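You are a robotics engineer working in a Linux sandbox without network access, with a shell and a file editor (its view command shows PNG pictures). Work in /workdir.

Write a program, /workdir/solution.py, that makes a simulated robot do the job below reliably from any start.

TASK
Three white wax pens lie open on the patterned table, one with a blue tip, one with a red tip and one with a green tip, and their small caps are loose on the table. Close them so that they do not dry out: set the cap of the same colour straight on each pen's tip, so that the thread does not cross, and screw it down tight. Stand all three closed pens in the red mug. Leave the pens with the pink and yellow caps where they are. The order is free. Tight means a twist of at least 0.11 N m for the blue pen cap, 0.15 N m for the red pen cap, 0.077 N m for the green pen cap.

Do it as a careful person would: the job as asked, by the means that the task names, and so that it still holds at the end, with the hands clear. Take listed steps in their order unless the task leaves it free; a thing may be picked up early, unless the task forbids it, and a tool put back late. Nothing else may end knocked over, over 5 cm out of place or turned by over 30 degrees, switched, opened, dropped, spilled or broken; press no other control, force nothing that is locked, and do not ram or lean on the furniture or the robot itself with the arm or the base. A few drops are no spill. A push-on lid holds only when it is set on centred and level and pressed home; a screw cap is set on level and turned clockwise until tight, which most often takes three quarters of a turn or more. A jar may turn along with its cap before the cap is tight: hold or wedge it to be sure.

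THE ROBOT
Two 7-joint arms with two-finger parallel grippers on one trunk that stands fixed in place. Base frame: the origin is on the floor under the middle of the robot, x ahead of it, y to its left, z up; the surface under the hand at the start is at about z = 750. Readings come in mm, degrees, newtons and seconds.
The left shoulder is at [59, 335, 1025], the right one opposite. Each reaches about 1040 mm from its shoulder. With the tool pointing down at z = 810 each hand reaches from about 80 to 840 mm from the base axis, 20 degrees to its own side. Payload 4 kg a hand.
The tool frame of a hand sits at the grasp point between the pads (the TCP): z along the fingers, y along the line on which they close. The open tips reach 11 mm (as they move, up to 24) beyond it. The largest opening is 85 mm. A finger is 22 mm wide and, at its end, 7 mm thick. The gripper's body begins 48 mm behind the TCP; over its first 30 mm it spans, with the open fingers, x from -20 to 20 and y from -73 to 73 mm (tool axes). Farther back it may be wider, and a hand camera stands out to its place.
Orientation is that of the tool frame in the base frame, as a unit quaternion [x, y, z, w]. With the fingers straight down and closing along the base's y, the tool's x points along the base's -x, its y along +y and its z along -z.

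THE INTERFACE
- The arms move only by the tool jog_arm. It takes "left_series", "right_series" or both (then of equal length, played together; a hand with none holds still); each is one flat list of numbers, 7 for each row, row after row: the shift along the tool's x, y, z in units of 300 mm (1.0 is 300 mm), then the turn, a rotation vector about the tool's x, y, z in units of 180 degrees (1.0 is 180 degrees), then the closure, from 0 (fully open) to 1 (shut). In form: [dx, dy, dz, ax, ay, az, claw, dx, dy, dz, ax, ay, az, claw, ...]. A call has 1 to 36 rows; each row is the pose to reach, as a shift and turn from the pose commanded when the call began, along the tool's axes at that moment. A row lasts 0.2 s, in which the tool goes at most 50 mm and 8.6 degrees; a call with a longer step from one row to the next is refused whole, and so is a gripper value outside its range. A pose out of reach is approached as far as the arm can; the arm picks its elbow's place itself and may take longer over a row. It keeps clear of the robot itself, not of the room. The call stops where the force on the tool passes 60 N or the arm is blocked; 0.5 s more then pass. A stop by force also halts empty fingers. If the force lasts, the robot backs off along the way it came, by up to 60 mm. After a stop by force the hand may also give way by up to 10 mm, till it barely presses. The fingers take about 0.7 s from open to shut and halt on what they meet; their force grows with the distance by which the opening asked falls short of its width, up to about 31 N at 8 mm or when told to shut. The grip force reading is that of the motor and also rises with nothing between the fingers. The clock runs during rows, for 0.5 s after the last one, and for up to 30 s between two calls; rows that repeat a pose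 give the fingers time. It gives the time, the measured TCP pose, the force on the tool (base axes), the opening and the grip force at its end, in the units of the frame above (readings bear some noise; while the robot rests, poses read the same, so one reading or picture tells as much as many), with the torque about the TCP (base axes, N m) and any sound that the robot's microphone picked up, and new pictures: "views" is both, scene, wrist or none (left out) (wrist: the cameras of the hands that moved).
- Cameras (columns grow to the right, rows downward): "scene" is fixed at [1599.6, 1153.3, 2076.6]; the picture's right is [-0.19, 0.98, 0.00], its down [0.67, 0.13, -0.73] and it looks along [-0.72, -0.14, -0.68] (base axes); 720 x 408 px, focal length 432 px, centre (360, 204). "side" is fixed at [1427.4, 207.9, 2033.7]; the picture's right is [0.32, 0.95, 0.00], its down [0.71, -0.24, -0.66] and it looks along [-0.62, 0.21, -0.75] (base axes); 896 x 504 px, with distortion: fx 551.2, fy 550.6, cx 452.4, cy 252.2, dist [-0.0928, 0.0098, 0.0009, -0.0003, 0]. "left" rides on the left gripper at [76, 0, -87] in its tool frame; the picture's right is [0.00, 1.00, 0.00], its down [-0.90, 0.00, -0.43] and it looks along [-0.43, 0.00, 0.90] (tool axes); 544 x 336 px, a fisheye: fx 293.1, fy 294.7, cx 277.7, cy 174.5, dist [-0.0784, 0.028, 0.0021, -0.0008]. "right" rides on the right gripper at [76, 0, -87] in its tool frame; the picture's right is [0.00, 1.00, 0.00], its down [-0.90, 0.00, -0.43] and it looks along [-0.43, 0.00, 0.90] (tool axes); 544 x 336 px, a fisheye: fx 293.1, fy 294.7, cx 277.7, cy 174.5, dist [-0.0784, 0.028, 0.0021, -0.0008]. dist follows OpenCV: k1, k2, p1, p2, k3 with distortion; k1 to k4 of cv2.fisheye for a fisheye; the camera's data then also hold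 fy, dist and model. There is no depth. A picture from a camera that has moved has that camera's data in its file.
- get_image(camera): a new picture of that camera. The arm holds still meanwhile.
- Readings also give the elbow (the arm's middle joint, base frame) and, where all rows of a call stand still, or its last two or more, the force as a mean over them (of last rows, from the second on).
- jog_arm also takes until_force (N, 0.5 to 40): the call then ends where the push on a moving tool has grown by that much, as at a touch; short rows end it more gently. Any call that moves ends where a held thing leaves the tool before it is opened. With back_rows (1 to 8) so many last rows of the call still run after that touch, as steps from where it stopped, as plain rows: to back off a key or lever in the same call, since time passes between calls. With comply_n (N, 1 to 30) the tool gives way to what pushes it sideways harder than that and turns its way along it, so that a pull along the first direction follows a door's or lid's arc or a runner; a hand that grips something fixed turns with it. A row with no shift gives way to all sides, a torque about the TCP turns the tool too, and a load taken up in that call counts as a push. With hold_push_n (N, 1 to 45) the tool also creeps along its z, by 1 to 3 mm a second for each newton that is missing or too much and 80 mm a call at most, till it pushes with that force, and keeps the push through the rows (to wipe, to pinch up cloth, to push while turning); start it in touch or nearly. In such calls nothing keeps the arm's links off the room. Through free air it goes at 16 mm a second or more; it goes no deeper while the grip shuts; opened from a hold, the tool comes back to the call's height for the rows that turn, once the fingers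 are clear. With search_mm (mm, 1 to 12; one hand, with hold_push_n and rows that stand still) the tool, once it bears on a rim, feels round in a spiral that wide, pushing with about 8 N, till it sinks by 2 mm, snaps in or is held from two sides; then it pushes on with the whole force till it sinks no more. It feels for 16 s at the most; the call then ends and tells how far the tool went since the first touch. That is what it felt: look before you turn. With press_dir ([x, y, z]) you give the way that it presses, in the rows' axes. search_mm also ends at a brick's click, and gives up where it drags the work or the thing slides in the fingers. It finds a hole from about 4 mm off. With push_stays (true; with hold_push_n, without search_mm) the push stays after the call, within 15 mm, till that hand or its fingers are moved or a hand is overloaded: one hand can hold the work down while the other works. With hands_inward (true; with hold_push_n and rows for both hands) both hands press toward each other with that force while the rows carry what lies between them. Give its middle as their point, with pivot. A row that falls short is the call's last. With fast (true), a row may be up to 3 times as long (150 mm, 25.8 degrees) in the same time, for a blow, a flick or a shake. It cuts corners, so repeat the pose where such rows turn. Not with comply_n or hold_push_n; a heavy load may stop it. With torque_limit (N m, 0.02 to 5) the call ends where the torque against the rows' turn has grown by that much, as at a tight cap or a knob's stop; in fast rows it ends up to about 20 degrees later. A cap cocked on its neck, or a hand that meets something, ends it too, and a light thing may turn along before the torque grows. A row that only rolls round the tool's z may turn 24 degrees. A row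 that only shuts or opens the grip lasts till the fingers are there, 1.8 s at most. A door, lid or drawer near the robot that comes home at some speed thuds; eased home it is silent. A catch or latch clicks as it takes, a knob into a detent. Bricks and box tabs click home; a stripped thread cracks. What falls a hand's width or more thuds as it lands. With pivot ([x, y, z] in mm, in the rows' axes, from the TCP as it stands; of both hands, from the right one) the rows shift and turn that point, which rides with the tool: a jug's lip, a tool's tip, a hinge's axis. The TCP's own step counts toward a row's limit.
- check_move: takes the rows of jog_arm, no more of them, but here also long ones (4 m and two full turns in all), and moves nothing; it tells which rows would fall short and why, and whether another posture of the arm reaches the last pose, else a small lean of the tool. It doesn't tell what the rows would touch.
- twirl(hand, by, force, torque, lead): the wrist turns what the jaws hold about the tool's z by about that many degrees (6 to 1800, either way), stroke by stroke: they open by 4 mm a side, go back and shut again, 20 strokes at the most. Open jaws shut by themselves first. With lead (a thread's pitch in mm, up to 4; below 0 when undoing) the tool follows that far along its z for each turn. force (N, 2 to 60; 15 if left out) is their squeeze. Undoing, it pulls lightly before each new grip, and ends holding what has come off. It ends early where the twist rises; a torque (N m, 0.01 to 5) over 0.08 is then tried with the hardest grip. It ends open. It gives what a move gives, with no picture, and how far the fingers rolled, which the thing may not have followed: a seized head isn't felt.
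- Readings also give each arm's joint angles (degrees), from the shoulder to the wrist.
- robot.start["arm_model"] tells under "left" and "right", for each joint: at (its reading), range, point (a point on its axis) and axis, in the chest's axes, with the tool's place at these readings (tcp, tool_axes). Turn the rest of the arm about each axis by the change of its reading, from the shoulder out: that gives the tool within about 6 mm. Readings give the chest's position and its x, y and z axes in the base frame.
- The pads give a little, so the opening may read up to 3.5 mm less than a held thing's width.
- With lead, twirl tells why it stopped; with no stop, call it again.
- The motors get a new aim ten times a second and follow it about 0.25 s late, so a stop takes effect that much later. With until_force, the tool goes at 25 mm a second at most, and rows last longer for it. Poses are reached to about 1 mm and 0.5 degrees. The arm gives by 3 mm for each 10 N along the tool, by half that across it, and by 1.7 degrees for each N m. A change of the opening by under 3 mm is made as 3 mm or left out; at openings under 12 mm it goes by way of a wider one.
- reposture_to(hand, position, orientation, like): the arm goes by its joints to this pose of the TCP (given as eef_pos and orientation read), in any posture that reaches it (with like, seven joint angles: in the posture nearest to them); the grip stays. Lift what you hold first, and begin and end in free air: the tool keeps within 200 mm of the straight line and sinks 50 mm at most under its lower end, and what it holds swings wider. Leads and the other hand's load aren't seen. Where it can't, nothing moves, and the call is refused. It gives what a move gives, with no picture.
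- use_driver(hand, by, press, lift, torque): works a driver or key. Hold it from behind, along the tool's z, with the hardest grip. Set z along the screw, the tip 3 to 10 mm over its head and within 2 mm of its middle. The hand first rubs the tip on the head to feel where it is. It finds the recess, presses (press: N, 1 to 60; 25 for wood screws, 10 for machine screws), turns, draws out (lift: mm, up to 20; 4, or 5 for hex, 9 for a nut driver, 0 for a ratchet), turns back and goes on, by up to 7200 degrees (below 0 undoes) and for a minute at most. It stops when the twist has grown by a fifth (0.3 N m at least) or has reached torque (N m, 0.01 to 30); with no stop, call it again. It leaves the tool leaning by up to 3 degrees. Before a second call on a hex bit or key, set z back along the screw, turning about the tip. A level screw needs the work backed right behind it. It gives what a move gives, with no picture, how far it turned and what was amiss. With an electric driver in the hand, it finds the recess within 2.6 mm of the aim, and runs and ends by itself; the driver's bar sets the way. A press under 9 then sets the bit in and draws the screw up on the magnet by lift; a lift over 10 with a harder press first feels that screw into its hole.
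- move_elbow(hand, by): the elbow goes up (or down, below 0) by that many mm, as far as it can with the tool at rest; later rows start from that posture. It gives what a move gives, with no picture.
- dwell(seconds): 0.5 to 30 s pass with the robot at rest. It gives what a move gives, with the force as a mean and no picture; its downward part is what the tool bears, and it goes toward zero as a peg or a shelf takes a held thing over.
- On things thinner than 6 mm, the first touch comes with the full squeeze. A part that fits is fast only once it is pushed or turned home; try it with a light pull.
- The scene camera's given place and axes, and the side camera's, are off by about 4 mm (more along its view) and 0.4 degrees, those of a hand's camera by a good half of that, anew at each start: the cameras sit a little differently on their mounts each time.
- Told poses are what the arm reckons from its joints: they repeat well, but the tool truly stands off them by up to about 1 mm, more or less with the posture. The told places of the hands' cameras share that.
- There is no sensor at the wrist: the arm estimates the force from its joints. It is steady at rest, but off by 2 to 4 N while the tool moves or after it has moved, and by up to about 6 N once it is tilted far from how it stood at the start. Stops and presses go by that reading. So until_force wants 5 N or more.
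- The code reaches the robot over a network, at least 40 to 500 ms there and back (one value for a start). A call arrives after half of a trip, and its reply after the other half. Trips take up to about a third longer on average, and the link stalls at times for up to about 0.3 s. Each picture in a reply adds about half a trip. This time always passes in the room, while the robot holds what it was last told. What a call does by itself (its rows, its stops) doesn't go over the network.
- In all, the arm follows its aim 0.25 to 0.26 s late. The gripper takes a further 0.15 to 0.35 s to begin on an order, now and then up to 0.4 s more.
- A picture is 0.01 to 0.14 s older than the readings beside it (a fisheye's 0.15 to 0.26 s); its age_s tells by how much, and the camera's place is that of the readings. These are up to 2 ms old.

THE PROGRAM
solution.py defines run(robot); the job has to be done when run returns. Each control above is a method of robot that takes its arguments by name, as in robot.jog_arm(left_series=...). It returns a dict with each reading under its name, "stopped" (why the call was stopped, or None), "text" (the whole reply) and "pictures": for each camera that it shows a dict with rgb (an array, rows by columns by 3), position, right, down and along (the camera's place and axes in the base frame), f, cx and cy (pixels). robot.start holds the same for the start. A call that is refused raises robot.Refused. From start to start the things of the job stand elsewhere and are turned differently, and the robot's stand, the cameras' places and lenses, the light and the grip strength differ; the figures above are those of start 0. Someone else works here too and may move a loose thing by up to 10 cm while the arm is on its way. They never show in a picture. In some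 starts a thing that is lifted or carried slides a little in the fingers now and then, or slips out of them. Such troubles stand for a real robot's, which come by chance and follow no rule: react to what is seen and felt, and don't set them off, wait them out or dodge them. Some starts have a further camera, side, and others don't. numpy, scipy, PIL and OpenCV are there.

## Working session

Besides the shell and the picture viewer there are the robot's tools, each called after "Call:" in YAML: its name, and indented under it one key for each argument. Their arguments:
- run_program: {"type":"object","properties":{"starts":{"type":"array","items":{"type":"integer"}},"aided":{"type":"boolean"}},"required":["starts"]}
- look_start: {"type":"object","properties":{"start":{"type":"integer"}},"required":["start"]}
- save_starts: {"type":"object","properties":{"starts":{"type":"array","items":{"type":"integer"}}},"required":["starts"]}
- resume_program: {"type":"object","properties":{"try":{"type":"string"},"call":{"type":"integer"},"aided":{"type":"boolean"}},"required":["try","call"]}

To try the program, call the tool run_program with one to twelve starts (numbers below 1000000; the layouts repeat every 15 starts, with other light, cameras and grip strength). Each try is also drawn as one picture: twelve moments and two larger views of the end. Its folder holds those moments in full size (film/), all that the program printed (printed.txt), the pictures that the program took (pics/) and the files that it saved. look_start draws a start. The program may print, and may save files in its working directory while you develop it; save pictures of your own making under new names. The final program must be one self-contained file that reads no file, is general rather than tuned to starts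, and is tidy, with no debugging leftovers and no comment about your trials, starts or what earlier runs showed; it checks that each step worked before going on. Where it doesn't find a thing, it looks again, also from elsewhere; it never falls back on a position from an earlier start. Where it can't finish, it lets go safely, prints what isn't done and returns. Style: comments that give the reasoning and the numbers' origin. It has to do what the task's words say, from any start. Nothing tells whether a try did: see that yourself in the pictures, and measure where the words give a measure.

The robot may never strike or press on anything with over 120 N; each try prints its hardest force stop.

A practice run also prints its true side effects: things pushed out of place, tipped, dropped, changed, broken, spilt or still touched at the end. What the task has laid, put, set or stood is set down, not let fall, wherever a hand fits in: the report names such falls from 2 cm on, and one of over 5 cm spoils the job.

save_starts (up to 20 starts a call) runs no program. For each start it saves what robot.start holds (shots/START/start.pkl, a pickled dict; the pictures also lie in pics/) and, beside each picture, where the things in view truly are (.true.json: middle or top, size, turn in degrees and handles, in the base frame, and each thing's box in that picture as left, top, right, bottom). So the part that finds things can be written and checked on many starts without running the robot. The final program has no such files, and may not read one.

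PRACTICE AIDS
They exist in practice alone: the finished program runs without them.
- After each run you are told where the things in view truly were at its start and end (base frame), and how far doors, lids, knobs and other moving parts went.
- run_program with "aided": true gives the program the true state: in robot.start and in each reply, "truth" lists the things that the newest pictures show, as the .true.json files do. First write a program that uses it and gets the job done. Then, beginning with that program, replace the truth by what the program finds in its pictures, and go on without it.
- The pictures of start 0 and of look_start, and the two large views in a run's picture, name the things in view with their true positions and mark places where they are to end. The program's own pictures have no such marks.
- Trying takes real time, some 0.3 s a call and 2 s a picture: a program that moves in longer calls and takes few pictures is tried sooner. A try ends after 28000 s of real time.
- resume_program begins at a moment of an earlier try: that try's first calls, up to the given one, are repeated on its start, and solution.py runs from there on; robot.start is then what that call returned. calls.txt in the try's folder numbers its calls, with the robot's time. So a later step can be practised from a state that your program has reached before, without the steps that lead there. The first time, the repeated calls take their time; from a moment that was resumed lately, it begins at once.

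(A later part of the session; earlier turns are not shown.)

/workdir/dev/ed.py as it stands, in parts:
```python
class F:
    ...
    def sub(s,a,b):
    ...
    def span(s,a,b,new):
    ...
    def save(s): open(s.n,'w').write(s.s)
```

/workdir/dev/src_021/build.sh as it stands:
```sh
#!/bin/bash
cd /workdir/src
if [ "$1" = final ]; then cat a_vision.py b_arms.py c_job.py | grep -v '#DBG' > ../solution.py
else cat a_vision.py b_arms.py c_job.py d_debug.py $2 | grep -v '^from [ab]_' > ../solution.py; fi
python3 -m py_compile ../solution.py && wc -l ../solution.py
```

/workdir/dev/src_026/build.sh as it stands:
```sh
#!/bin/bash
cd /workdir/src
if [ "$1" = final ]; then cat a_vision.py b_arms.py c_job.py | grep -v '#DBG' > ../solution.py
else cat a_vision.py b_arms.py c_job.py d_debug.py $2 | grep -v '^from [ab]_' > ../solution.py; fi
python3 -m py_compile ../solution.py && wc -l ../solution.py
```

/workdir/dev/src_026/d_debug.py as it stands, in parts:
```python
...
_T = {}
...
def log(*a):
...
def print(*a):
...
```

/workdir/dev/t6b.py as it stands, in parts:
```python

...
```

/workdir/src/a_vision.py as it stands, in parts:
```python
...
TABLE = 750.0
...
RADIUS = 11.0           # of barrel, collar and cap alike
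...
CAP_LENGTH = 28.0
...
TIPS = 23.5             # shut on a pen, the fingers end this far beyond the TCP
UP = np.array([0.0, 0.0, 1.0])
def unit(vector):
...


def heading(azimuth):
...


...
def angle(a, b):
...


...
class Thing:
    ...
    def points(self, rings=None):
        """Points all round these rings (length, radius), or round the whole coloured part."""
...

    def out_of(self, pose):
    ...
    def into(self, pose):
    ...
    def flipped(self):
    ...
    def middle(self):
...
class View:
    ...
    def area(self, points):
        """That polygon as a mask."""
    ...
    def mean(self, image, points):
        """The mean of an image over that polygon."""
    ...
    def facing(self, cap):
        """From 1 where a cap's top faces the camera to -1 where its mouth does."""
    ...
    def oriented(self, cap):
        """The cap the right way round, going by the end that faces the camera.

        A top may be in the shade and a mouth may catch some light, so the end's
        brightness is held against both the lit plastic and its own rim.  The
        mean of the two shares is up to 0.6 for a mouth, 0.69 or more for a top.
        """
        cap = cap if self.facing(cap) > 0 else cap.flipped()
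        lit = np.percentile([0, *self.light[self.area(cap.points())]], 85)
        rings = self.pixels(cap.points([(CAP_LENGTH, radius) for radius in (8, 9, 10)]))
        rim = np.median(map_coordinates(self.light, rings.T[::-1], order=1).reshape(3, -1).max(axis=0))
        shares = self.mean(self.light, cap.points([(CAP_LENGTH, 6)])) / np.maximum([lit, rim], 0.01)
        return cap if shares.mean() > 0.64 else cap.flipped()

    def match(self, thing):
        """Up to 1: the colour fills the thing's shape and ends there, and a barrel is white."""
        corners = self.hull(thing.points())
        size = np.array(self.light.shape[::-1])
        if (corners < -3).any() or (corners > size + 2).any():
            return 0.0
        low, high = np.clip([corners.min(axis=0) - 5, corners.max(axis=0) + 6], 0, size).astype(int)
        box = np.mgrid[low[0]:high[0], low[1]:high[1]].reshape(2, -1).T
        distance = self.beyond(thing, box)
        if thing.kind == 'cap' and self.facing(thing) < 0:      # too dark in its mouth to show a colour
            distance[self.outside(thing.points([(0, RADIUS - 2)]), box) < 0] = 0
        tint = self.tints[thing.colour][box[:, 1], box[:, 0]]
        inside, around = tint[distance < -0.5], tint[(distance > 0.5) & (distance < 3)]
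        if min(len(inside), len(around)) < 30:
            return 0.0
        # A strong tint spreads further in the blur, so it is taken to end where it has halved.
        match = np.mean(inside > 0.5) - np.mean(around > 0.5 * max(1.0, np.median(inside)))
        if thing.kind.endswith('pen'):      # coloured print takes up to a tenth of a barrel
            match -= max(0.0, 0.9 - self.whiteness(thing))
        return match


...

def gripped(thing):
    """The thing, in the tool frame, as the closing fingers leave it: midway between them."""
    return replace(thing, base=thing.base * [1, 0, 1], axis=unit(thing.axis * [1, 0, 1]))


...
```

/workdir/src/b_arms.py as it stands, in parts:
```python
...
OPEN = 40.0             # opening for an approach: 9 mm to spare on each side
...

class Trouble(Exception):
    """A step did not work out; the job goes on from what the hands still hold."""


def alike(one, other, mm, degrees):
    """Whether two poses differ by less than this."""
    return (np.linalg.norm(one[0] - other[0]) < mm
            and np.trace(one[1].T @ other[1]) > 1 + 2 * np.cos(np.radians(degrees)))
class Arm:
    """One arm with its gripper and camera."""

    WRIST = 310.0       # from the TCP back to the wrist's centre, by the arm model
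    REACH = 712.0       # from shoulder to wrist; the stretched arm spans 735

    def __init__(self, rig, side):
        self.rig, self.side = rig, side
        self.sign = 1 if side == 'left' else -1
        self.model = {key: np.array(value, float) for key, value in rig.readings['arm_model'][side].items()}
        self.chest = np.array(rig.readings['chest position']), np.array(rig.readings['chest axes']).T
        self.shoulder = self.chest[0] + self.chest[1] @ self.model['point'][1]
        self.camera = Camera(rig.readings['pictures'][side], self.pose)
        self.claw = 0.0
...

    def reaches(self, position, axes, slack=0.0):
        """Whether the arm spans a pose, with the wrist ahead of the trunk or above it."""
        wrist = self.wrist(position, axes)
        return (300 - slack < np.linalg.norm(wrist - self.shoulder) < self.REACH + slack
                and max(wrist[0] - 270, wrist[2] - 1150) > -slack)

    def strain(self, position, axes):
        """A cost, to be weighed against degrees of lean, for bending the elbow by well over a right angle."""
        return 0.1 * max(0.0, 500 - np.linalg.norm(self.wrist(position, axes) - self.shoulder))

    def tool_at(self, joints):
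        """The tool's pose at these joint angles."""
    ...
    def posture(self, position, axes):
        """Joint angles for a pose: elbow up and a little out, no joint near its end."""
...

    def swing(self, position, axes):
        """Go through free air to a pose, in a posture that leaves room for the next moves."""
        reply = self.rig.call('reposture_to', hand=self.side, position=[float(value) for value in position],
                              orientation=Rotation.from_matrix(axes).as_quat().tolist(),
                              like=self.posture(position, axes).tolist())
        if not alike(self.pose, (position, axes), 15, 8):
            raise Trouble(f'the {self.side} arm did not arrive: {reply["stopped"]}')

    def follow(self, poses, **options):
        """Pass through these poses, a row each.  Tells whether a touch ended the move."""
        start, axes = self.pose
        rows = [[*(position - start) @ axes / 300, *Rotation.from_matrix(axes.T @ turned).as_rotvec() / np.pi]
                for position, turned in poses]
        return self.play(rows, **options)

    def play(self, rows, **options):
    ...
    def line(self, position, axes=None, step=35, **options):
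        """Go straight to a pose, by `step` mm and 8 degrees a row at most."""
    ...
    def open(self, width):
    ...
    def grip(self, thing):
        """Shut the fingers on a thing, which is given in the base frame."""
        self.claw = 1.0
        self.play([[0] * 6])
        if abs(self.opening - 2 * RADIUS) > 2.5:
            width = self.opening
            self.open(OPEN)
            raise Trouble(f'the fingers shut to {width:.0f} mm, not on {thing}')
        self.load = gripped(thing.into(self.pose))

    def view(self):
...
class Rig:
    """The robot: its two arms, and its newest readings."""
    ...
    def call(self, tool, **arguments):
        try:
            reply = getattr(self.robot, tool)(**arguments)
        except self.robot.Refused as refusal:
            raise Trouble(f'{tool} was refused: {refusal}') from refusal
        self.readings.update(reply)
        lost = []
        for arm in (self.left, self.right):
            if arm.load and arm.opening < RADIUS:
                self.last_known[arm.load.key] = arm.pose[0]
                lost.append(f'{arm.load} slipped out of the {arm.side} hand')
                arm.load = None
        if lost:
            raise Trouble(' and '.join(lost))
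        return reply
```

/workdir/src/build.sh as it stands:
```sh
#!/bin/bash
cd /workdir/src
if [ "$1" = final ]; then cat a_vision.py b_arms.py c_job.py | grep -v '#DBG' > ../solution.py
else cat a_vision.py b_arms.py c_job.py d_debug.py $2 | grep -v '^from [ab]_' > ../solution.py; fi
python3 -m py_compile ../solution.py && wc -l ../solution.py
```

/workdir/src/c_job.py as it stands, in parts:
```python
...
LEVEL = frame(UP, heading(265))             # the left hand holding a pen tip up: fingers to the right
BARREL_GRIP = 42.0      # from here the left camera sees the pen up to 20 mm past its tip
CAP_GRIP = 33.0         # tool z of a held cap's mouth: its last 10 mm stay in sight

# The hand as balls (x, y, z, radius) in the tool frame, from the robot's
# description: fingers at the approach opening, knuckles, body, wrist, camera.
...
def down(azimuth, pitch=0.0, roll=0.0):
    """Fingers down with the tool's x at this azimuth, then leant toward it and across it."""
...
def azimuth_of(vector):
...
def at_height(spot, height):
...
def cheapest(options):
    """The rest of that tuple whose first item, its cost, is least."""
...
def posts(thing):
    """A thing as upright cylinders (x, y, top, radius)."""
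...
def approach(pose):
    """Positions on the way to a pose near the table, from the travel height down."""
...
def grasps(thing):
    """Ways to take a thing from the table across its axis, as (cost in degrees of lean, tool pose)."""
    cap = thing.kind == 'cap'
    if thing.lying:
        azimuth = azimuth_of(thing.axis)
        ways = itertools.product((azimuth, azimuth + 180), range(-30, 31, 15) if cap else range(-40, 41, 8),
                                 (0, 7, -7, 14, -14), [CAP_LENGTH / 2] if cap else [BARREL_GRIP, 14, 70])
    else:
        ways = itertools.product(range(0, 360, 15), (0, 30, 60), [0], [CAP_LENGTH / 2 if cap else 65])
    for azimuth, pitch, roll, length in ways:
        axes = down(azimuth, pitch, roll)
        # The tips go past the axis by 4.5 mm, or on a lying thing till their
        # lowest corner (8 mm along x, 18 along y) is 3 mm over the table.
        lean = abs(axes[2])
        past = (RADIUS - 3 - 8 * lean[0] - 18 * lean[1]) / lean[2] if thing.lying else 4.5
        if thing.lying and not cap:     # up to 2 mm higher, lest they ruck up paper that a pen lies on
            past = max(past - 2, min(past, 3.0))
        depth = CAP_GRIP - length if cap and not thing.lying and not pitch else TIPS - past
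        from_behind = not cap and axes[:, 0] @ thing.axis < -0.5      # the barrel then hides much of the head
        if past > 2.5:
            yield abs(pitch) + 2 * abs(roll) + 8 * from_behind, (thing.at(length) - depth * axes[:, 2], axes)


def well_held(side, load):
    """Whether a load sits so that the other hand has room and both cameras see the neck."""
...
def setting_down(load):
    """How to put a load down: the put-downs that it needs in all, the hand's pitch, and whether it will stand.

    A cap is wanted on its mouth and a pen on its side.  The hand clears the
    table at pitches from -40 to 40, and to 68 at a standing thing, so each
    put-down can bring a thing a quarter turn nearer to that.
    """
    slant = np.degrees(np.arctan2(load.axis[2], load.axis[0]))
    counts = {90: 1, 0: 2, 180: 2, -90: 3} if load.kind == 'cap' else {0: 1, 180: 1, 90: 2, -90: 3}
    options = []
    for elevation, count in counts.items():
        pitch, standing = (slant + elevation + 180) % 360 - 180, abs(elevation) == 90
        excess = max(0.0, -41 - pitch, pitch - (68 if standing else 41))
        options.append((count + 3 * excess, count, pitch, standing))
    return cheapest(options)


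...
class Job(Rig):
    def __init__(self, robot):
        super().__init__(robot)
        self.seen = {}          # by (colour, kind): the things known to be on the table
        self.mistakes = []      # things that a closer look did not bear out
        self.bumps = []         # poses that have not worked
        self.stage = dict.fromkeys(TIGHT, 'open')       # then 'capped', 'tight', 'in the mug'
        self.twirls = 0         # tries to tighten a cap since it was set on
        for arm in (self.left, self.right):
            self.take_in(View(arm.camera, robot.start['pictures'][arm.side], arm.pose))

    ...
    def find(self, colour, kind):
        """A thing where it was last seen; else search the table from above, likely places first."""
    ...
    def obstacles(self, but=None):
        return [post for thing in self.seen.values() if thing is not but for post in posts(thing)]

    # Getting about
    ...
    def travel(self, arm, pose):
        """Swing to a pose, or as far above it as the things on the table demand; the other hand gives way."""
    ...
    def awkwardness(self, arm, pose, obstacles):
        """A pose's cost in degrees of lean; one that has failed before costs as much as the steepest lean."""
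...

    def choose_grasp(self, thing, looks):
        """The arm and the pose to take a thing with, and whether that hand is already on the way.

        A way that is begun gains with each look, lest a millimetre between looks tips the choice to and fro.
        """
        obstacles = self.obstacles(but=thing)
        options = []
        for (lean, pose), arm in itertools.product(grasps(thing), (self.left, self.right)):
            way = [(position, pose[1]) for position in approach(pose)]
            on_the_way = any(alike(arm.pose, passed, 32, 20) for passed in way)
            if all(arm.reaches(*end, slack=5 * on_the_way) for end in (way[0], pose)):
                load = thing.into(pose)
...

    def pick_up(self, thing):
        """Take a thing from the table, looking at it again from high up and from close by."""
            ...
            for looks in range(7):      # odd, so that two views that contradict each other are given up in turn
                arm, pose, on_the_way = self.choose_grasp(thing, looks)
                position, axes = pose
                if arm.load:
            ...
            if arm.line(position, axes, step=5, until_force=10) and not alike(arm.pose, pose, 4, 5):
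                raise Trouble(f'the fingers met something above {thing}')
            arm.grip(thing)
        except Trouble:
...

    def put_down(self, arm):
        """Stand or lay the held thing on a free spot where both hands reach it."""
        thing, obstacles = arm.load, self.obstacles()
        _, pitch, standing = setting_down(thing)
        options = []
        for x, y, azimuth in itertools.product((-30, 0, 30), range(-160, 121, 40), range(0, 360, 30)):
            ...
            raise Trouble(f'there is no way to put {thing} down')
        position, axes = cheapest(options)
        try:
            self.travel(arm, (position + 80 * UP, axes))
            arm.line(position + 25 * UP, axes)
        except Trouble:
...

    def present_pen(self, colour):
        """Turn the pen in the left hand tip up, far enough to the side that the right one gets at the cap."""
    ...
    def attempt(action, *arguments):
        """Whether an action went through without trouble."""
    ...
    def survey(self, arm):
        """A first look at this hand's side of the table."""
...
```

View /workdir/v/a.png

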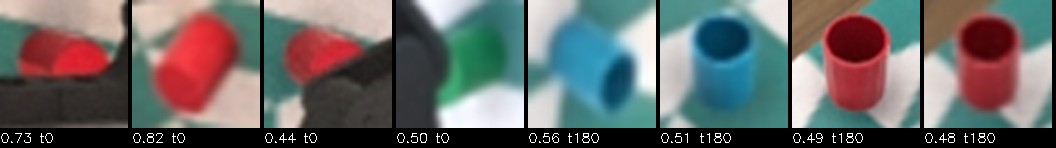

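```bash
cd /workdir/dev && python3 - <<'E'
from ed import F
F('a_vision.py').span('''        A top may be in the shade and a mouth''','''    def match(self, thing):''','''        Facing up, a mouth has up to 0.56 of the lit plastic's brightness and a top
        all of it.  Facing sideways, in the shade, they have under 0.46 and over 0.54.
        """
        cap = cap if self.facing(cap) > 0 else cap.flipped()
        lit = np.percentile([0, *self.light[self.area(cap.points())]], 85)
        end = self.mean(self.light, cap.points([(CAP_LENGTH, 6)]))
        return cap if end >= (0.5 if cap.lying else 0.7) * lit else cap.flipped()

''').sub('''def gripped(thing):
    """The thing, in the tool frame, as the closing fingers leave it: midway between them."""
''','''def by_its_ends(thing):
    """Whether a thing, in the tool frame, lies along the line on which the fingers close."""
    return abs(thing.axis[1]) > 0.7


def gripped(thing):
    """The thing, in the tool frame, as the closing fingers leave it: midway between them."""
    if by_its_ends(thing):
        return thing
''').save()

F('b_arms.py').sub('''class Trouble(Exception):
    """A step did not work out; the job goes on from what the hands still hold."""
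''','''class Trouble(Exception):
    """A step did not work out; the job goes on from what the hands still hold."""


class Refusal(Trouble):
    """The robot refused a call, and nothing moved."""
''').span('''    def swing(self, position, axes):''','''    def follow(self''','''    def swing(self, position, axes, joints=None, halvings=2):
        """Go through free air to a pose, in a posture that leaves room for the next moves."""
        joints = self.posture(position, axes) if joints is None else joints
        try:
            self.rig.call('reposture_to', hand=self.side, position=[float(value) for value in position],
                          orientation=Rotation.from_matrix(axes).as_quat().tolist(), like=joints.tolist())
        except Refusal:
            if not halvings:
                raise
            # The robot refuses a way that sags or bulges too far.  Half of the way does so by a quarter.
            halfway = (self.joints + joints) / 2
            at, turned = self.tool_at(halfway)
            at[2] = max(at[2], self.pose[0][2], position[2])
            self.swing(at, turned, halfway, halvings - 1)
            self.swing(position, axes, joints, halvings - 1)
        if not alike(self.pose, (position, axes), 15, 8):
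            raise Trouble(f'the {self.side} arm did not arrive: {self.rig.readings["stopped"]}')

''').sub('''        self.claw = 1.0
        self.play([[0] * 6])
        if abs(self.opening - 2 * RADIUS) > 2.5:
            width = self.opening
            self.open(OPEN)
            raise Trouble(f'the fingers shut to {width:.0f} mm, not on {thing}')
        self.load = gripped(thing.into(self.pose))
''','''        self.claw = 1.0
        self.play([[0] * 6])
        load, width = thing.into(self.pose), self.opening
        if abs(width - (CAP_LENGTH if by_its_ends(load) else 2 * RADIUS)) > 2.5:
            self.open(OPEN)
            raise Trouble(f'the fingers shut to {width:.0f} mm, not on {thing}')
        self.load = gripped(load)
''').sub('''raise Trouble(f'{tool} was refused''','''raise Refusal(f'{tool} was refused''').save()

F('c_job.py').sub('''    """Ways to take a thing from the table across its axis, as (cost in degrees of lean, tool pose)."""
    cap = thing.kind == 'cap'
''','''    """Ways to take a thing from the table, as (cost in degrees of lean, tool pose)."""
    cap = thing.kind == 'cap'
    if cap and thing.lying:     # if it has rolled against something, its ends are still free
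        for across, pitch, aside in itertools.product((90, -90), (0, 30, -30), (0, 6, -6)):
            azimuth = azimuth_of(thing.axis) + across
            axes = down(azimuth, pitch)
            yield abs(pitch) + abs(aside), (thing.middle + aside * heading(azimuth) - (TIPS - 4.5) * axes[:, 2], axes)
''').sub('''    slant = np.degrees(np.arctan2(load.axis[2], load.axis[0]))
''','''    if by_its_ends(load):
        return 3, 0.0, False
    slant = np.degrees(np.arctan2(load.axis[2], load.axis[0]))
''').sub('''        self.bumps = []         # poses that have not worked
''','''        self.bumps = []         # poses that have not worked
        self.felt = []          # posts where a finger may have met something unseen
''').sub('''        return [post for thing in self.seen.values() if thing is not but for post in posts(thing)]
''','''        return self.felt + [post for thing in self.seen.values() if thing is not but for post in posts(thing)]
''').span('''    def choose_grasp(self, thing, looks):''','''    def pick_up(self''','''    def grasp_options(self, thing, looks=0):
        """Ways to take a thing, as (cost, arm, pose, whether that hand is already on the way).

        A way that is begun gains with each look, lest a millimetre between looks tips the choice to and fro.
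        """
        obstacles = self.obstacles(but=thing)
        options = []
        for (lean, pose), arm in itertools.product(grasps(thing), (self.left, self.right)):
            way = [(position, pose[1]) for position in approach(pose)]
            on_the_way = any(alike(arm.pose, passed, 32, 20) for passed in way)
            if all(arm.reaches(*end, slack=5 * on_the_way) for end in (way[0], pose)):
                load, busy = thing.into(pose), bool(arm.load) and arm.load.key != thing.key
                put_downs = (0 if well_held(arm.side, load) else setting_down(load)[0]) + 2 * busy
                options.append((PUT_DOWN * put_downs + self.awkwardness(arm, pose, obstacles) + lean
                                - 5 * (1 + looks) * on_the_way + 0.01 * angle(pose[1][:, 0], LEVEL[:, 1]),
                                arm, pose, on_the_way))
        return options

''').sub('''                arm, pose, on_the_way = self.choose_grasp(thing, looks)
''','''                options = self.grasp_options(thing, looks)
                if not options:
                    raise Trouble(f'{thing} is out of reach')
                arm, pose, on_the_way = cheapest(options)
''').sub('''                raise Trouble(f'the fingers met something above {thing}')
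''','''                self.felt += [(*arm.pose[0] + axes @ [0, y, TIPS], 8) for y in (OPEN / 2 + 4, -OPEN / 2 - 4)]
                raise Trouble(f'the fingers met something above {thing}')
''').sub('''        _, pitch, standing = setting_down(thing)
''','''        count, pitch, standing = setting_down(thing)
''').sub('''        position, axes = cheapest(options)
        try:
            self.travel(arm, (position + 80 * UP, axes))
''','''        # The best place is of no use unless the next grasp there brings the thing a step nearer.
        poses = [pose for _, *pose in sorted(options, key=lambda option: option[0])[:60]]
        position, axes = next((pose for pose in poses if any(
            cost < PUT_DOWN * (count - 0.15) for cost, *_ in self.grasp_options(thing.out_of(pose)))), poses[0])
        try:
            self.travel(arm, (position + 80 * UP, axes))
''').sub('''CAP_GRIP = 33.0         # tool z of a held cap's mouth: its last 10 mm stay in sight
''','''CAP_GRIP = 33.0         # tool z of a held cap's mouth: its last 10 mm stay in sight
PUT_DOWN = 100.0        # the cost of putting a thing down and taking it anew: more than that of any lean
''').save()
E
cd .. && src/build.sh
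```

```text
1459 ../solution.py
```

```bash
cd /workdir && cat > dev/t10.py <<'E'

# ---- practice: swings between awkward poses
def _t10(self):
    rng = np.random.default_rng(int(self.left.pose[0][0] * 10))
    sw = Arm.swing; stats = [0, 0, 0]
    def swing(arm, position, axes, joints=None, halvings=2):
        stats[halvings] += 1
        if halvings < 2: log('   half', halvings, position, joints)
        return sw(arm, position, axes, joints, halvings)
    Arm.swing = swing
    for arm in (self.left, self.right): self.survey(arm)
    for arm in (self.left, self.right):
        n = 0
        while n < 45:
            pose = np.array([rng.uniform(380, 680), rng.uniform(-200, 250), 885.]), down(rng.uniform(0, 360), rng.choice([-40, -30, 0, 30, 60, 66]))
            if not (arm.reaches(*pose) and arm.reaches(approach(pose)[0], pose[1])): continue
            n += 1
            def go():
                self.travel(arm, (approach(pose)[0], pose[1])); arm.line(*pose)
                if arm is self.left and n % 5 == 0: self.present_pen('blue')
            if not self.attempt(go): self.attempt(self.back_off)
    print('swings by halvings left', stats)
Job.run = _t10
E
src/build.sh debug /workdir/dev/t10.py
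```

```text
1482 ../solution.py
```

Call:
run_program:
  starts: [409,401,405]
  aided: true

```text
start 409: the program ran to its end; ended at 1053 s after 310 calls; force stops 0; side effects: none; picture: runs/032_start409/film.png
truly, at the start (base frame, mm): blue wax pen middle [749.0, 14.0, 761.0], turned 110.0 degrees; mug top [496.0, -186.0, 757.0], turned 12.0 degrees; drying block middle [63.0, 2007.0, 823.0], turned -13.0 degrees; red wax pen middle [435.0, 180.0, 761.0], turned -90.0 degrees; green wax pen middle [435.0, -20.0, 761.0], turned -90.0 degrees; mug middle [514.0, -182.0, 797.0], turned 12.0 degrees; pink wax pen middle [660.0, 451.0, 761.0], turned 84.0 degrees; green pen cap middle [410.0, -120.0, 764.0], turned -90.0 degrees; plain candle middle [729.0, 109.0, 761.0], turned 101.0 degrees; pink pen cap middle [704.0, 446.0, 761.0], turned 84.0 degrees; cotton bud middle [771.0, 380.0, 752.0], turned 82.0 degrees; red pen cap middle [410.0, 80.0, 764.0], turned -90.0 degrees; paper tissue middle [802.0, 306.0, 750.0], its own corners [[859.0, 352.0, 750.0], [739.0, 345.0, 750.0], [745.0, 260.0, 750.0], [864.0, 268.0, 750.0]], 100% lying open; yellow wax pen middle [695.0, 508.0, 761.0], turned 97.0 degrees; blue pen cap middle [615.0, -140.0, 764.0], turned -90.0 degrees; gold palette middle [831.0, 196.0, 756.0], turned -90.0 degrees
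truly, at the end (base frame, mm): blue wax pen middle [749.0, 14.0, 761.0], turned 110.0 degrees; mug top [496.0, -186.0, 757.0], turned 12.0 degrees; drying block middle [63.0, 2007.0, 823.0], turned -13.0 degrees; red wax pen middle [435.0, 180.0, 761.0], turned -90.0 degrees; green wax pen middle [435.0, -20.0, 761.0], turned -90.0 degrees; blue pen cap middle [615.0, -140.0, 764.0], turned -90.0 degrees; stained paper towel middle [728.0, 37.0, 750.0], its own corners [[845.0, 25.0, 750.0], [688.0, 148.0, 750.0], [611.0, 49.0, 750.0], [769.0, -74.0, 750.0]], 100% lying open; crumpled tissue middle [823.0, -40.0, 757.0]; plain candle middle [729.0, 109.0, 761.0], turned 101.0 degrees; napkin scrap middle [842.0, -9.0, 750.0], its own corners [[828.0, -4.0, 750.0], [848.0, -22.0, 750.0], [856.0, -13.0, 750.0], [836.0, 5.0, 750.0]], 100% lying open; smoked tumbler middle [880.0, -83.0, 791.0], turned -82.0 degrees; mug middle [514.0, -182.0, 797.0], turned 12.0 degrees; napkin scrap middle [850.0, 9.0, 750.0], its own corners [[839.0, 8.0, 750.0], [850.0, -2.0, 750.0], [860.0, 9.0, 750.0], [849.0, 19.0, 750.0]], 100% lying open; napkin scrap middle [825.0, 52.0, 750.0], its own corners [[811.0, 56.0, 750.0], [832.0, 39.0, 750.0], [839.0, 49.0, 750.0], [818.0, 65.0, 750.0]], 100% lying open; napkin scrap middle [855.0, 33.0, 750.0], its own corners [[839.0, 33.0, 750.0], [857.0, 17.0, 750.0], [871.0, 33.0, 750.0], [854.0, 49.0, 750.0]], 100% lying open; green pen cap middle [410.0, -120.0, 764.0], turned -90.0 degrees
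truly, parts that move: dial turns from 0 (shut) to 355 (open) degrees: 0 at the start, 0 to 0 on the way, 0 at the end
[264] Trouble: reposture_to was refused: it found no way there; nothing moved
[310] swings by halvings left [2, 2, 105]

start 401: the program ran to its end; ended at 1062 s after 313 calls; force stops 0; side effects: none; picture: runs/032_start401/film.png
truly, at the start (base frame, mm): blue wax pen middle [699.0, 64.0, 761.0], turned 110.0 degrees; mug top [336.0, -289.0, 757.0], turned -35.0 degrees; drying block middle [-141.0, 2073.0, 823.0], turned -87.0 degrees; red wax pen middle [385.0, 230.0, 761.0], turned -90.0 degrees; green wax pen middle [385.0, 30.0, 761.0], turned -90.0 degrees; mug middle [351.0, -299.0, 797.0], turned -35.0 degrees; sponge middle [570.0, -320.0, 766.0]; blue pen cap middle [565.0, -90.0, 764.0], turned -90.0 degrees; dial middle [570.0, -450.0, 798.0], turned to 0.0 degrees (shut 0.0, open 355.0); green pen cap middle [360.0, -70.0, 764.0], turned -90.0 degrees; red pen cap middle [360.0, 130.0, 764.0], turned -90.0 degrees; kitchen timer middle [570.0, -450.0, 767.0], turned -90.0 degrees; plain candle middle [679.0, 159.0, 761.0], turned 101.0 degrees; stained paper towel middle [678.0, 87.0, 750.0], its own corners [[795.0, 75.0, 750.0], [638.0, 198.0, 750.0], [561.0, 99.0, 750.0], [719.0, -24.0, 750.0]], 100% lying open
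truly, at the end (base frame, mm): blue wax pen middle [699.0, 64.0, 761.0], turned 110.0 degrees; mug top [336.0, -289.0, 757.0], turned -35.0 degrees; drying block middle [-141.0, 2073.0, 823.0], turned -87.0 degrees; red wax pen middle [385.0, 230.0, 761.0], turned -90.0 degrees; green wax pen middle [385.0, 30.0, 761.0], turned -90.0 degrees; plain candle middle [679.0, 159.0, 761.0], turned 101.0 degrees; stained paper towel middle [678.0, 87.0, 750.0], its own corners [[795.0, 75.0, 750.0], [638.0, 198.0, 750.0], [561.0, 99.0, 750.0], [719.0, -24.0, 750.0]], 100% lying open; napkin scrap middle [775.0, 102.0, 750.0], its own corners [[761.0, 106.0, 750.0], [782.0, 89.0, 750.0], [789.0, 99.0, 750.0], [768.0, 115.0, 750.0]], 100% lying open; blue pen cap middle [565.0, -90.0, 764.0], turned -90.0 degrees; red pen cap middle [360.0, 130.0, 764.0], turned -90.0 degrees; crumpled tissue middle [773.0, 10.0, 757.0]; gold palette middle [781.0, 246.0, 756.0], turned -90.0 degrees; napkin scrap middle [805.0, 83.0, 750.0], its own corners [[789.0, 83.0, 750.0], [807.0, 67.0, 750.0], [821.0, 83.0, 750.0], [804.0, 99.0, 750.0]], 100% lying open; napkin scrap middle [792.0, 41.0, 750.0], its own corners [[778.0, 46.0, 750.0], [798.0, 28.0, 750.0], [806.0, 37.0, 750.0], [786.0, 55.0, 750.0]], 100% lying open; cotton bud middle [832.0, 196.0, 759.0], turned 37.0 degrees; paper tissue middle [752.0, 356.0, 750.0], its own corners [[809.0, 402.0, 750.0], [689.0, 395.0, 750.0], [695.0, 310.0, 750.0], [814.0, 318.0, 750.0]], 100% lying open
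truly, parts that move: dial turns from 0 (shut) to 355 (open) degrees: 0 at the start, 0 to 0 on the way, 0 at the end
[201] Trouble: reposture_to was refused: it found no way there; nothing moved
[313] swings by halvings left [2, 4, 106]

start 405: the program ran to its end; ended at 1015 s after 304 calls; force stops 0; side effects: none; picture: runs/032_start405/film.png
truly, at the start (base frame, mm): blue wax pen middle [749.0, 64.0, 761.0], turned 110.0 degrees; mug top [388.0, -206.0, 757.0], turned -106.0 degrees; drying block middle [31.0, 2060.0, 823.0], turned 151.0 degrees; red wax pen middle [435.0, 230.0, 761.0], turned -90.0 degrees; green wax pen middle [435.0, 30.0, 761.0], turned -90.0 degrees; mug middle [383.0, -223.0, 797.0], turned -106.0 degrees; red pen cap middle [410.0, 130.0, 764.0], turned -90.0 degrees; green pen cap middle [410.0, -70.0, 764.0], turned -90.0 degrees; blue pen cap middle [615.0, -90.0, 764.0], turned -90.0 degrees; plain candle middle [729.0, 159.0, 761.0], turned 101.0 degrees; sponge middle [620.0, -320.0, 766.0]; pink wax pen middle [660.0, 501.0, 761.0], turned 84.0 degrees; stained paper towel middle [728.0, 87.0, 750.0], its own corners [[845.0, 75.0, 750.0], [688.0, 198.0, 750.0], [611.0, 99.0, 750.0], [769.0, -24.0, 750.0]], 100% lying open; pink pen cap middle [704.0, 496.0, 761.0], turned 84.0 degrees; cotton bud middle [771.0, 430.0, 752.0], turned 82.0 degrees; paper tissue middle [802.0, 356.0, 750.0], its own corners [[859.0, 402.0, 750.0], [739.0, 395.0, 750.0], [745.0, 310.0, 750.0], [864.0, 318.0, 750.0]], 100% lying open
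truly, at the end (base frame, mm): blue wax pen middle [749.0, 64.0, 761.0], turned 110.0 degrees; mug top [388.0, -206.0, 757.0], turned -106.0 degrees; drying block middle [31.0, 2060.0, 823.0], turned 151.0 degrees; red wax pen middle [435.0, 230.0, 761.0], turned -90.0 degrees; green wax pen middle [435.0, 30.0, 761.0], turned -90.0 degrees; red pen cap middle [410.0, 130.0, 764.0], turned -90.0 degrees; green pen cap middle [410.0, -70.0, 764.0], turned -90.0 degrees; plain candle middle [729.0, 159.0, 761.0], turned 101.0 degrees; stained paper towel middle [728.0, 87.0, 750.0], its own corners [[845.0, 75.0, 750.0], [688.0, 198.0, 750.0], [611.0, 99.0, 750.0], [769.0, -24.0, 750.0]], 100% lying open; pink wax pen middle [660.0, 501.0, 761.0], turned 84.0 degrees; blue pen cap middle [615.0, -90.0, 764.0], turned -90.0 degrees; short candle middle [650.0, 612.0, 761.0], turned 101.0 degrees; yellow wax pen middle [695.0, 558.0, 761.0], turned 97.0 degrees; pink pen cap middle [704.0, 496.0, 761.0], turned 84.0 degrees; peach dipped candle middle [678.0, 683.0, 761.0], turned 92.0 degrees; mug middle [383.0, -223.0, 797.0], turned -106.0 degrees
truly, parts that move: dial turns from 0 (shut) to 355 (open) degrees: 0 at the start, 0 to 0 on the way, 0 at the end
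[304] swings by halvings left [0, 0, 105]
```

```bash
cd /workdir && grep -B3 -A3 "half" runs/032_start40[19]/log.txt | cut -c1-220 | sed 's/runs.032_start//'
```

```text
401/log.txt-  [110] 376.8 jog_arm l [518.8 -29.2 884.5] op 85.2 85.2 F [-0.2 -0.9  0.4] [ 20  33 -23 116 129  11  59]
401/log.txt-== present_pen blue cpu 12 real 505
401/log.txt-  [111] 378.6 jog_arm l [518.6 -29.7 945.8] op 85.2 85.2 F [ 0.6  1.1 -1.3] [ 43  23   8 113 124  -7  57]
401/log.txt:   half 1 [651.7 215.5 990.1] [ 15.   23.5  -8.5 106.   67.9  26.3  68.1]
401/log.txt-  [113] 383.1 reposture_to l [651.7 215.5 990.5] op 85.2 85.2 F [-1.6  0.4  1.3] [ 16  23  -8 106  68  26  68]
401/log.txt:   half 1 [480. 290. 945.] [-12.7  23.6 -25.   99.1  11.3  59.8  78.8]
401/log.txt-  [114] 387.0 reposture_to l [479.9 290.1 945.2] op 85.2 85.2 F [2.4 1.4 0.2] [-12  24 -24  99  11  60  79]
401/log.txt-  [115] 390.7 jog_arm l [480.3 290.7 879.6] op 85.2 85.2 F [-0.5  1.2 -0.7] [-56  81 -44  85 -27  80 135]
401/log.txt-  [116] 392.4 jog_arm l [480.2 289.9 945.4] op 85.2 85.2 F [-3.   1.1 -3.1] [-57  74 -48  88 -30  80 131]
--
401/log.txt-  [194] 677.0 reposture_to r [529.8  42.3 944.6] op 85.2 85.2 F [ 1.4 -0.1  1.2] [ 36  35 -23  88  50  53 -87]
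401/log.txt-  [195] 678.8 jog_arm r [614.7  34.9 885.3] op 85.2 85.2 F [0.1 0.1 3.7] [ 31  46 -21  80  54  48 -83]
401/log.txt-  [196] 680.5 jog_arm r [615.   35.6 945.4] op 85.2 85.2 F [0.7 0.2 3.7] [ 30  42 -24  76  50  54 -76]
401/log.txt:   half 1 [575.5 -82.5 945.4] [ 29.   52.2 -15.1  55.3  28.8  88.6 -36.5]
401/log.txt-  [198] 684.1 reposture_to r [575.1 -82.7 945.5] op 85.2 85.2 F [ 0.3 -1.2  1.6] [ 30  50 -13  52  27  92 -34]
401/log.txt:   half 1 [ 492.  -105.5  945. ] [ 27.6  62.5  -6.5  34.6   7.9 122.9   3.3]
401/log.txt:   half 0 [531.4 -99.9 945.5] [ 28.9  56.4  -9.8  43.4  17.5 107.7 -15.4]
401/log.txt-  [200] 686.6 reposture_to r [531.1 -99.9 945.2] op 85.2 85.2 F [ 1.4 -0.5  1.1] [ 29  56  -9  43  17 109 -15]
401/log.txt:   half 0 [ 492.  -105.5  945. ] [ 27.6  62.5  -6.5  34.6   7.9 122.9   3.3]
401/log.txt-!! Trouble: reposture_to was refused: it found no way there; nothing moved
401/log.txt-== back_off cpu 13 real 911
401/log.txt-  [202] 689.4 dwell r [531.2 -99.8 945.3] op 85.2 85.2 F [ 1.4 -0.5  1.1] [ 29  56  -9  42  17 109 -15]
--
409/log.txt-  [257] 886.5 reposture_to r [331.1 -10.7 945. ] op 85.3 85.3 F [-1.7  0.9 -0.6] [ 53  29 -26 100  42  73  47]
409/log.txt-  [258] 888.1 jog_arm r [399.6 -62.2 884.7] op 85.3 85.3 F [-2.2  1.2 -1.3] [ 44  32 -22 108  49  59  48]
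409/log.txt-  [259] 889.5 jog_arm r [400.  -62.  944.7] op 85.3 85.3 F [-2.1  0.3 -0.4] [ 42  27 -24 103  44  66  56]
409/log.txt:   half 1 [438.8 -85.6 945. ] [ 51.8  46.   -1.3  74.1  30.3  93.5 -41.5]
409/log.txt-  [261] 895.2 reposture_to r [438.8 -85.3 944.9] op 85.3 85.3 F [-0.5  0.1  0.6] [ 52  45   0  74  30  94 -40]
409/log.txt:   half 1 [414.1 -39.8 945. ] [  61.9   65.4   21.3   45.    16.5  120.7 -138.8]
409/log.txt:   half 0 [433.7 -71.  945.1] [ 57.1  55.2  10.5  59.4  23.1 107.4 -89.7]
409/log.txt-  [263] 898.7 reposture_to r [434.  -71.2 944.6] op 85.3 85.3 F [ 0.1 -1.2 -0.5] [ 58  55  13  59  22 107 -89]
409/log.txt:   half 0 [414.1 -39.8 945. ] [  61.9   65.4   21.3   45.    16.5  120.7 -138.8]
409/log.txt-!! Trouble: reposture_to was refused: it found no way there; nothing moved
409/log.txt-== back_off cpu 14 real 1105
409/log.txt-  [265] 900.9 dwell r [434.1 -71.3 944.8] op 85.3 85.3 F [-0.1 -1.2 -0.4] [ 58  55  13  59  22 107 -89]
```

```bash
cd /workdir/dev && python3 - <<'E'
from ed import F
F('b_arms.py').span('''    def reaches(self''','''    def strain(''','''    def reaches(self, position, axes, slack=0.0):
        """Whether the arm spans a pose, with the wrist ahead of the trunk or above it."""
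        wrist = self.wrist(position, axes)
        span = np.linalg.norm(wrist - self.shoulder)
        # The forearm leaves the line from the shoulder by half the elbow's bend.  The wrist's bend ends at 117.
        bend = angle(wrist - self.shoulder, axes[:, 2]) - np.degrees(np.arccos(min(span / self.STRETCHED, 1)))
        return (300 - slack < span < self.STRETCHED - 23 + slack and bend < 110 + slack
                and max(wrist[0] - 270, wrist[2] - 1150) > -slack)

''').sub('''    WRIST = 310.0       # from the TCP back to the wrist's centre, by the arm model
    REACH = 712.0       # from shoulder to wrist; the stretched arm spans 735
''','''    WRIST = 310.0       # from the TCP back to the wrist's centre, by the arm model
    STRETCHED = 735.0   # from there to the shoulder, with the elbow straight
''').save()
E
grep -n "REACH" ../src/*.py; cat > z2.py <<'E'
from L import *
s0=pickle.load(open(sorted(glob.glob('/workdir/shots/*/start.pkl'))[0],'rb'))
class Rb: start=s0
rig=Rig(Rb); rng=np.random.default_rng(0); out=[]
for arm in (rig.left,rig.right):
  n=0
  while n<250:
    pose=np.array([rng.uniform(300,760),rng.uniform(-350,350),rng.choice([775,945,1010])]),down(rng.uniform(0,360),rng.choice([-40,-30,0,15,30,60,66]))
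    w=arm.wrist(*pose); span=np.linalg.norm(w-arm.shoulder)
    if not(300<span<712 and max(w[0]-270,w[2]-1150)>0): continue
    bend=angle(w-arm.shoulder,pose[1][:,2])-np.degrees(np.arccos(span/735))
    if bend<85: continue
    n+=1; q=arm.posture(*pose); out.append((bend,q[5],arm.reaches(*pose)))
o=np.array(out)
for lo in range(85,135,5):
    s=o[(o[:,0]>=lo)&(o[:,0]<lo+5)]
    if len(s): print(lo,len(s),s[:,1].min().round(),s[:,1].max().round())
E
python3 z2.py; cd ..; src/build.sh debug /workdir/dev/t6b.py
```

```text
85 111 78.0 99.0
90 98 80.0 101.0
95 99 88.0 105.0
100 62 92.0 106.0
105 39 98.0 107.0
110 35 102.0 112.0
115 22 107.0 119.0
120 8 117.0 121.0
125 13 119.0 125.0
130 7 125.0 131.0
1490 ../solution.py
```

Call:
run_program:
  starts: [409,999998,405]
  aided: true

```text
start 409: the program ran to its end; ended at 857 s after 386 calls; force stops 0; side effects: none; picture: runs/033_start409/film.png
truly, at the start (base frame, mm): blue wax pen middle [749.0, 14.0, 761.0], turned 110.0 degrees; mug top [496.0, -186.0, 757.0], turned 12.0 degrees; drying block middle [63.0, 2007.0, 823.0], turned -13.0 degrees; red wax pen middle [435.0, 180.0, 761.0], turned -90.0 degrees; green wax pen middle [435.0, -20.0, 761.0], turned -90.0 degrees; mug middle [514.0, -182.0, 797.0], turned 12.0 degrees; pink wax pen middle [660.0, 451.0, 761.0], turned 84.0 degrees; green pen cap middle [410.0, -120.0, 764.0], turned -90.0 degrees; plain candle middle [729.0, 109.0, 761.0], turned 101.0 degrees; pink pen cap middle [704.0, 446.0, 761.0], turned 84.0 degrees; cotton bud middle [771.0, 380.0, 752.0], turned 82.0 degrees; red pen cap middle [410.0, 80.0, 764.0], turned -90.0 degrees; paper tissue middle [802.0, 306.0, 750.0], its own corners [[859.0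, 352.0, 750.0], [739.0, 345.0, 750.0], [745.0, 260.0, 750.0], [864.0, 268.0, 750.0]], 100% lying open; yellow wax pen middle [695.0, 508.0, 761.0], turned 97.0 degrees; blue pen cap middle [615.0, -140.0, 764.0], turned -90.0 degrees; gold palette middle [831.0, 196.0, 756.0], turned -90.0 degrees
truly, at the end (base frame, mm): blue wax pen middle [510.0, -201.0, 812.0], turned -6.0 degrees; mug top [496.0, -186.0, 757.0], turned 12.0 degrees; drying block middle [63.0, 2007.0, 823.0], turned -13.0 degrees; red wax pen middle [499.0, -164.0, 812.0], turned -90.0 degrees; green wax pen middle [474.0, -186.0, 812.0], turned -10.0 degrees; green pen cap middle [474.0, -186.0, 858.0], turned 44.0 degrees; blue pen cap middle [510.0, -201.0, 858.0], turned 165.0 degrees; red pen cap middle [499.0, -164.0, 858.0], turned 99.0 degrees; mug middle [513.0, -182.0, 797.0], turned 12.0 degrees; sponge middle [620.0, -370.0, 766.0]; dial middle [620.0, -500.0, 798.0], turned to 0.0 degrees (shut 0.0, open 355.0); kitchen timer middle [620.0, -500.0, 767.0], turned -90.0 degrees; pink wax pen middle [660.0, 451.0, 761.0], turned 84.0 degrees; pink pen cap middle [704.0, 446.0, 761.0], turned 84.0 degrees; short candle middle [650.0, 562.0, 761.0], turned 101.0 degrees; yellow wax pen middle [695.0, 508.0, 761.0], turned 97.0 degrees
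truly, parts that move: dial turns from 0 (shut) to 355 (open) degrees: 0 at the start, 0 to 0 on the way, 0 at the end

start 999998: the program ran to its end; ended at 1016 s after 424 calls; force stops 0; side effects: none; picture: runs/033_start999998/film.png
truly, at the start (base frame, mm): blue wax pen middle [799.0, 13.0, 761.0], turned 110.0 degrees; mug top [533.0, -347.0, 757.0], turned 71.0 degrees; drying block middle [12.0, 2020.0, 823.0], turned -110.0 degrees; red wax pen middle [485.0, 180.0, 761.0], turned -90.0 degrees; green wax pen middle [485.0, -20.0, 761.0], turned -90.0 degrees; mug middle [539.0, -330.0, 797.0], turned 71.0 degrees; green pen cap middle [460.0, -120.0, 764.0], turned -90.0 degrees; red pen cap middle [460.0, 80.0, 764.0], turned -90.0 degrees; blue pen cap middle [665.0, -140.0, 764.0], turned -90.0 degrees; sponge middle [670.0, -370.0, 766.0]; plain candle middle [779.0, 108.0, 761.0], turned 101.0 degrees; dial middle [670.0, -500.0, 798.0], turned to 0.0 degrees (shut 0.0, open 355.0); kitchen timer middle [670.0, -500.0, 767.0], turned -90.0 degrees; stained paper towel middle [778.0, 37.0, 750.0], its own corners [[896.0, 25.0, 750.0], [738.0, 148.0, 750.0], [661.0, 49.0, 750.0], [819.0, -74.0, 750.0]], 100% lying open; pink wax pen middle [710.0, 450.0, 761.0], turned 84.0 degrees; pink pen cap middle [755.0, 446.0, 761.0], turned 84.0 degrees
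truly, at the end (base frame, mm): blue wax pen middle [513.0, -354.0, 812.0], turned 10.0 degrees; mug top [533.0, -347.0, 757.0], turned 71.0 degrees; drying block middle [12.0, 2020.0, 823.0], turned -110.0 degrees; red wax pen middle [530.0, -326.0, 812.0], turned 95.0 degrees; green wax pen middle [549.0, -359.0, 812.0], turned 5.0 degrees; blue pen cap middle [513.0, -354.0, 857.0], turned 10.0 degrees; red pen cap middle [530.0, -326.0, 857.0], turned 83.0 degrees; green pen cap middle [549.0, -359.0, 858.0], turned -37.0 degrees; mug middle [539.0, -330.0, 797.0], turned 71.0 degrees; sponge middle [670.0, -370.0, 766.0]; dial middle [670.0, -500.0, 798.0], turned to 0.0 degrees (shut 0.0, open 355.0); kitchen timer middle [670.0, -500.0, 767.0], turned -90.0 degrees; pink wax pen middle [710.0, 450.0, 761.0], turned 84.0 degrees
truly, parts that move: dial turns from 0 (shut) to 355 (open) degrees: 0 at the start, 0 to 0 on the way, 0 at the end
[312] Trouble: the red cap slipped out of the right hand
[336] Trouble: the red cap slipped out of the right hand

start 405: the program ran to its end; ended at 1048 s after 417 calls; force stops 0; side effects: none; picture: runs/033_start405/film.png
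truly, at the start (base frame, mm): blue wax pen middle [749.0, 64.0, 761.0], turned 110.0 degrees; mug top [388.0, -206.0, 757.0], turned -106.0 degrees; drying block middle [31.0, 2060.0, 823.0], turned 151.0 degrees; red wax pen middle [435.0, 230.0, 761.0], turned -90.0 degrees; green wax pen middle [435.0, 30.0, 761.0], turned -90.0 degrees; mug middle [383.0, -223.0, 797.0], turned -106.0 degrees; red pen cap middle [410.0, 130.0, 764.0], turned -90.0 degrees; green pen cap middle [410.0, -70.0, 764.0], turned -90.0 degrees; blue pen cap middle [615.0, -90.0, 764.0], turned -90.0 degrees; plain candle middle [729.0, 159.0, 761.0], turned 101.0 degrees; sponge middle [620.0, -320.0, 766.0]; pink wax pen middle [660.0, 501.0, 761.0], turned 84.0 degrees; stained paper towel middle [728.0, 87.0, 750.0], its own corners [[845.0, 75.0, 750.0], [688.0, 198.0, 750.0], [611.0, 99.0, 750.0], [769.0, -24.0, 750.0]], 100% lying open; pink pen cap middle [704.0, 496.0, 761.0], turned 84.0 degrees; cotton bud middle [771.0, 430.0, 752.0], turned 82.0 degrees; paper tissue middle [802.0, 356.0, 750.0], its own corners [[859.0, 402.0, 750.0], [739.0, 395.0, 750.0], [745.0, 310.0, 750.0], [864.0, 318.0, 750.0]], 100% lying open
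truly, at the end (base frame, mm): blue wax pen middle [402.0, -221.0, 812.0], turned -9.0 degrees; mug top [387.0, -206.0, 757.0], turned -106.0 degrees; drying block middle [31.0, 2060.0, 823.0], turned 151.0 degrees; red wax pen middle [390.0, -184.0, 812.0], turned -90.0 degrees; green wax pen middle [366.0, -207.0, 812.0], turned -10.0 degrees; blue pen cap middle [402.0, -221.0, 857.0], turned -72.0 degrees; green pen cap middle [366.0, -207.0, 858.0], turned -179.0 degrees; red pen cap middle [390.0, -184.0, 858.0], turned -128.0 degrees; mug middle [383.0, -224.0, 797.0], turned -106.0 degrees; dial middle [620.0, -450.0, 798.0], turned to 0.0 degrees (shut 0.0, open 355.0); sponge middle [620.0, -320.0, 766.0]; kitchen timer middle [620.0, -450.0, 767.0], turned -90.0 degrees; pink wax pen middle [660.0, 501.0, 761.0], turned 84.0 degrees; pink pen cap middle [704.0, 496.0, 761.0], turned 84.0 degrees; plain candle middle [729.0, 159.0, 761.0], turned 101.0 degrees; yellow wax pen middle [695.0, 558.0, 761.0], turned 97.0 degrees
truly, parts that move: dial turns from 0 (shut) to 355 (open) degrees: 0 at the start, 0 to 0 on the way, 0 at the end
```

```bash
cd /workdir && cat > dev/t11.py <<'E'

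# ---- practice: lay the caps against other things, then do the job
_run0 = Job.run
def _t11(self):
    global grasps, setting_down
    right = self.right
    for t in robot_.start['truth']['things'] if isinstance(robot_.start['truth'], dict) else robot_.start['truth']:
        _T[t['name'] + ('' if 'centre' in t else '_top')] = t
    for arm in (self.left, right): self.survey(arm)
    g0, s0 = grasps, setting_down
    def lay(colour):
        global grasps, setting_down
        grasps = lambda t: [(l, p) for l, p in g0(t) if l == 60] if not t.lying else g0(t)
        self.pick_up(self.find(colour, 'cap'))
        setting_down = lambda load: (9, -30, False)
        self.put_down(right if right.load else self.left)
    def against(colour, spot, away, pitch):
        global grasps
        # tool x points at the obstacle when pitch > 0 leans the hand away from it
        def g(t):
            return [(l, p) for l, p in g0(t) if by_its_ends(t.into(p)) and l == 6 + abs(pitch) and t.into(p).middle[0] > 3 and p[1][2, 0] > -0.1]
        grasps = g
        self.pick_up(self.find(colour, 'cap'))
        arm = right if right.load else self.left
        axes = down(azimuth_of(-away), pitch)
        position = at_height(spot, TABLE + RADIUS) - axes @ arm.load.middle
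        self.travel(arm, (position + 20 * away + 170 * UP, axes))
        arm.line(position + 20 * away + 25 * UP, axes)
        arm.line(position + 3 * UP, axes, step=4, until_force=7)
        arm.line(position, axes, step=4, until_force=7)
        arm.open(OPEN)
        arm.line(arm.pose[0] - 55 * axes[:, 2])
    mug = np.array(_T['mug_top']['top'], float); handle = unit((np.array(_T['mug']['centre']) - mug) * [1, 1, 0])
    away = max((heading(a) for a in (90, 130, 180)), key=lambda h: -h @ handle)
    pen = np.array(_T['red wax pen']['centre'], float)
    candle = np.array(_T['plain candle']['centre'], float); ca = heading(_T['plain candle']['yaw'])
    for colour, spot, aw, pitch in (('blue', mug + 52 * away, away, 30), ('green', pen + [5, -23, 0], heading(270), 0), ('red', candle + 23 * ca - 30 * np.cross(ca, UP), ca, 0)):
        ok = self.attempt(lay, colour); grasps, setting_down = g0, s0
        if ok: self.attempt(against, colour, spot, aw, pitch)
        grasps, setting_down = g0, s0
    log('== scrambled'); print('scrambled')
    self.seen = {}; self.bumps = []
    _run0(self)
Job.run = _t11
E
src/build.sh debug /workdir/dev/t11.py
```

```text
1506 ../solution.py
```

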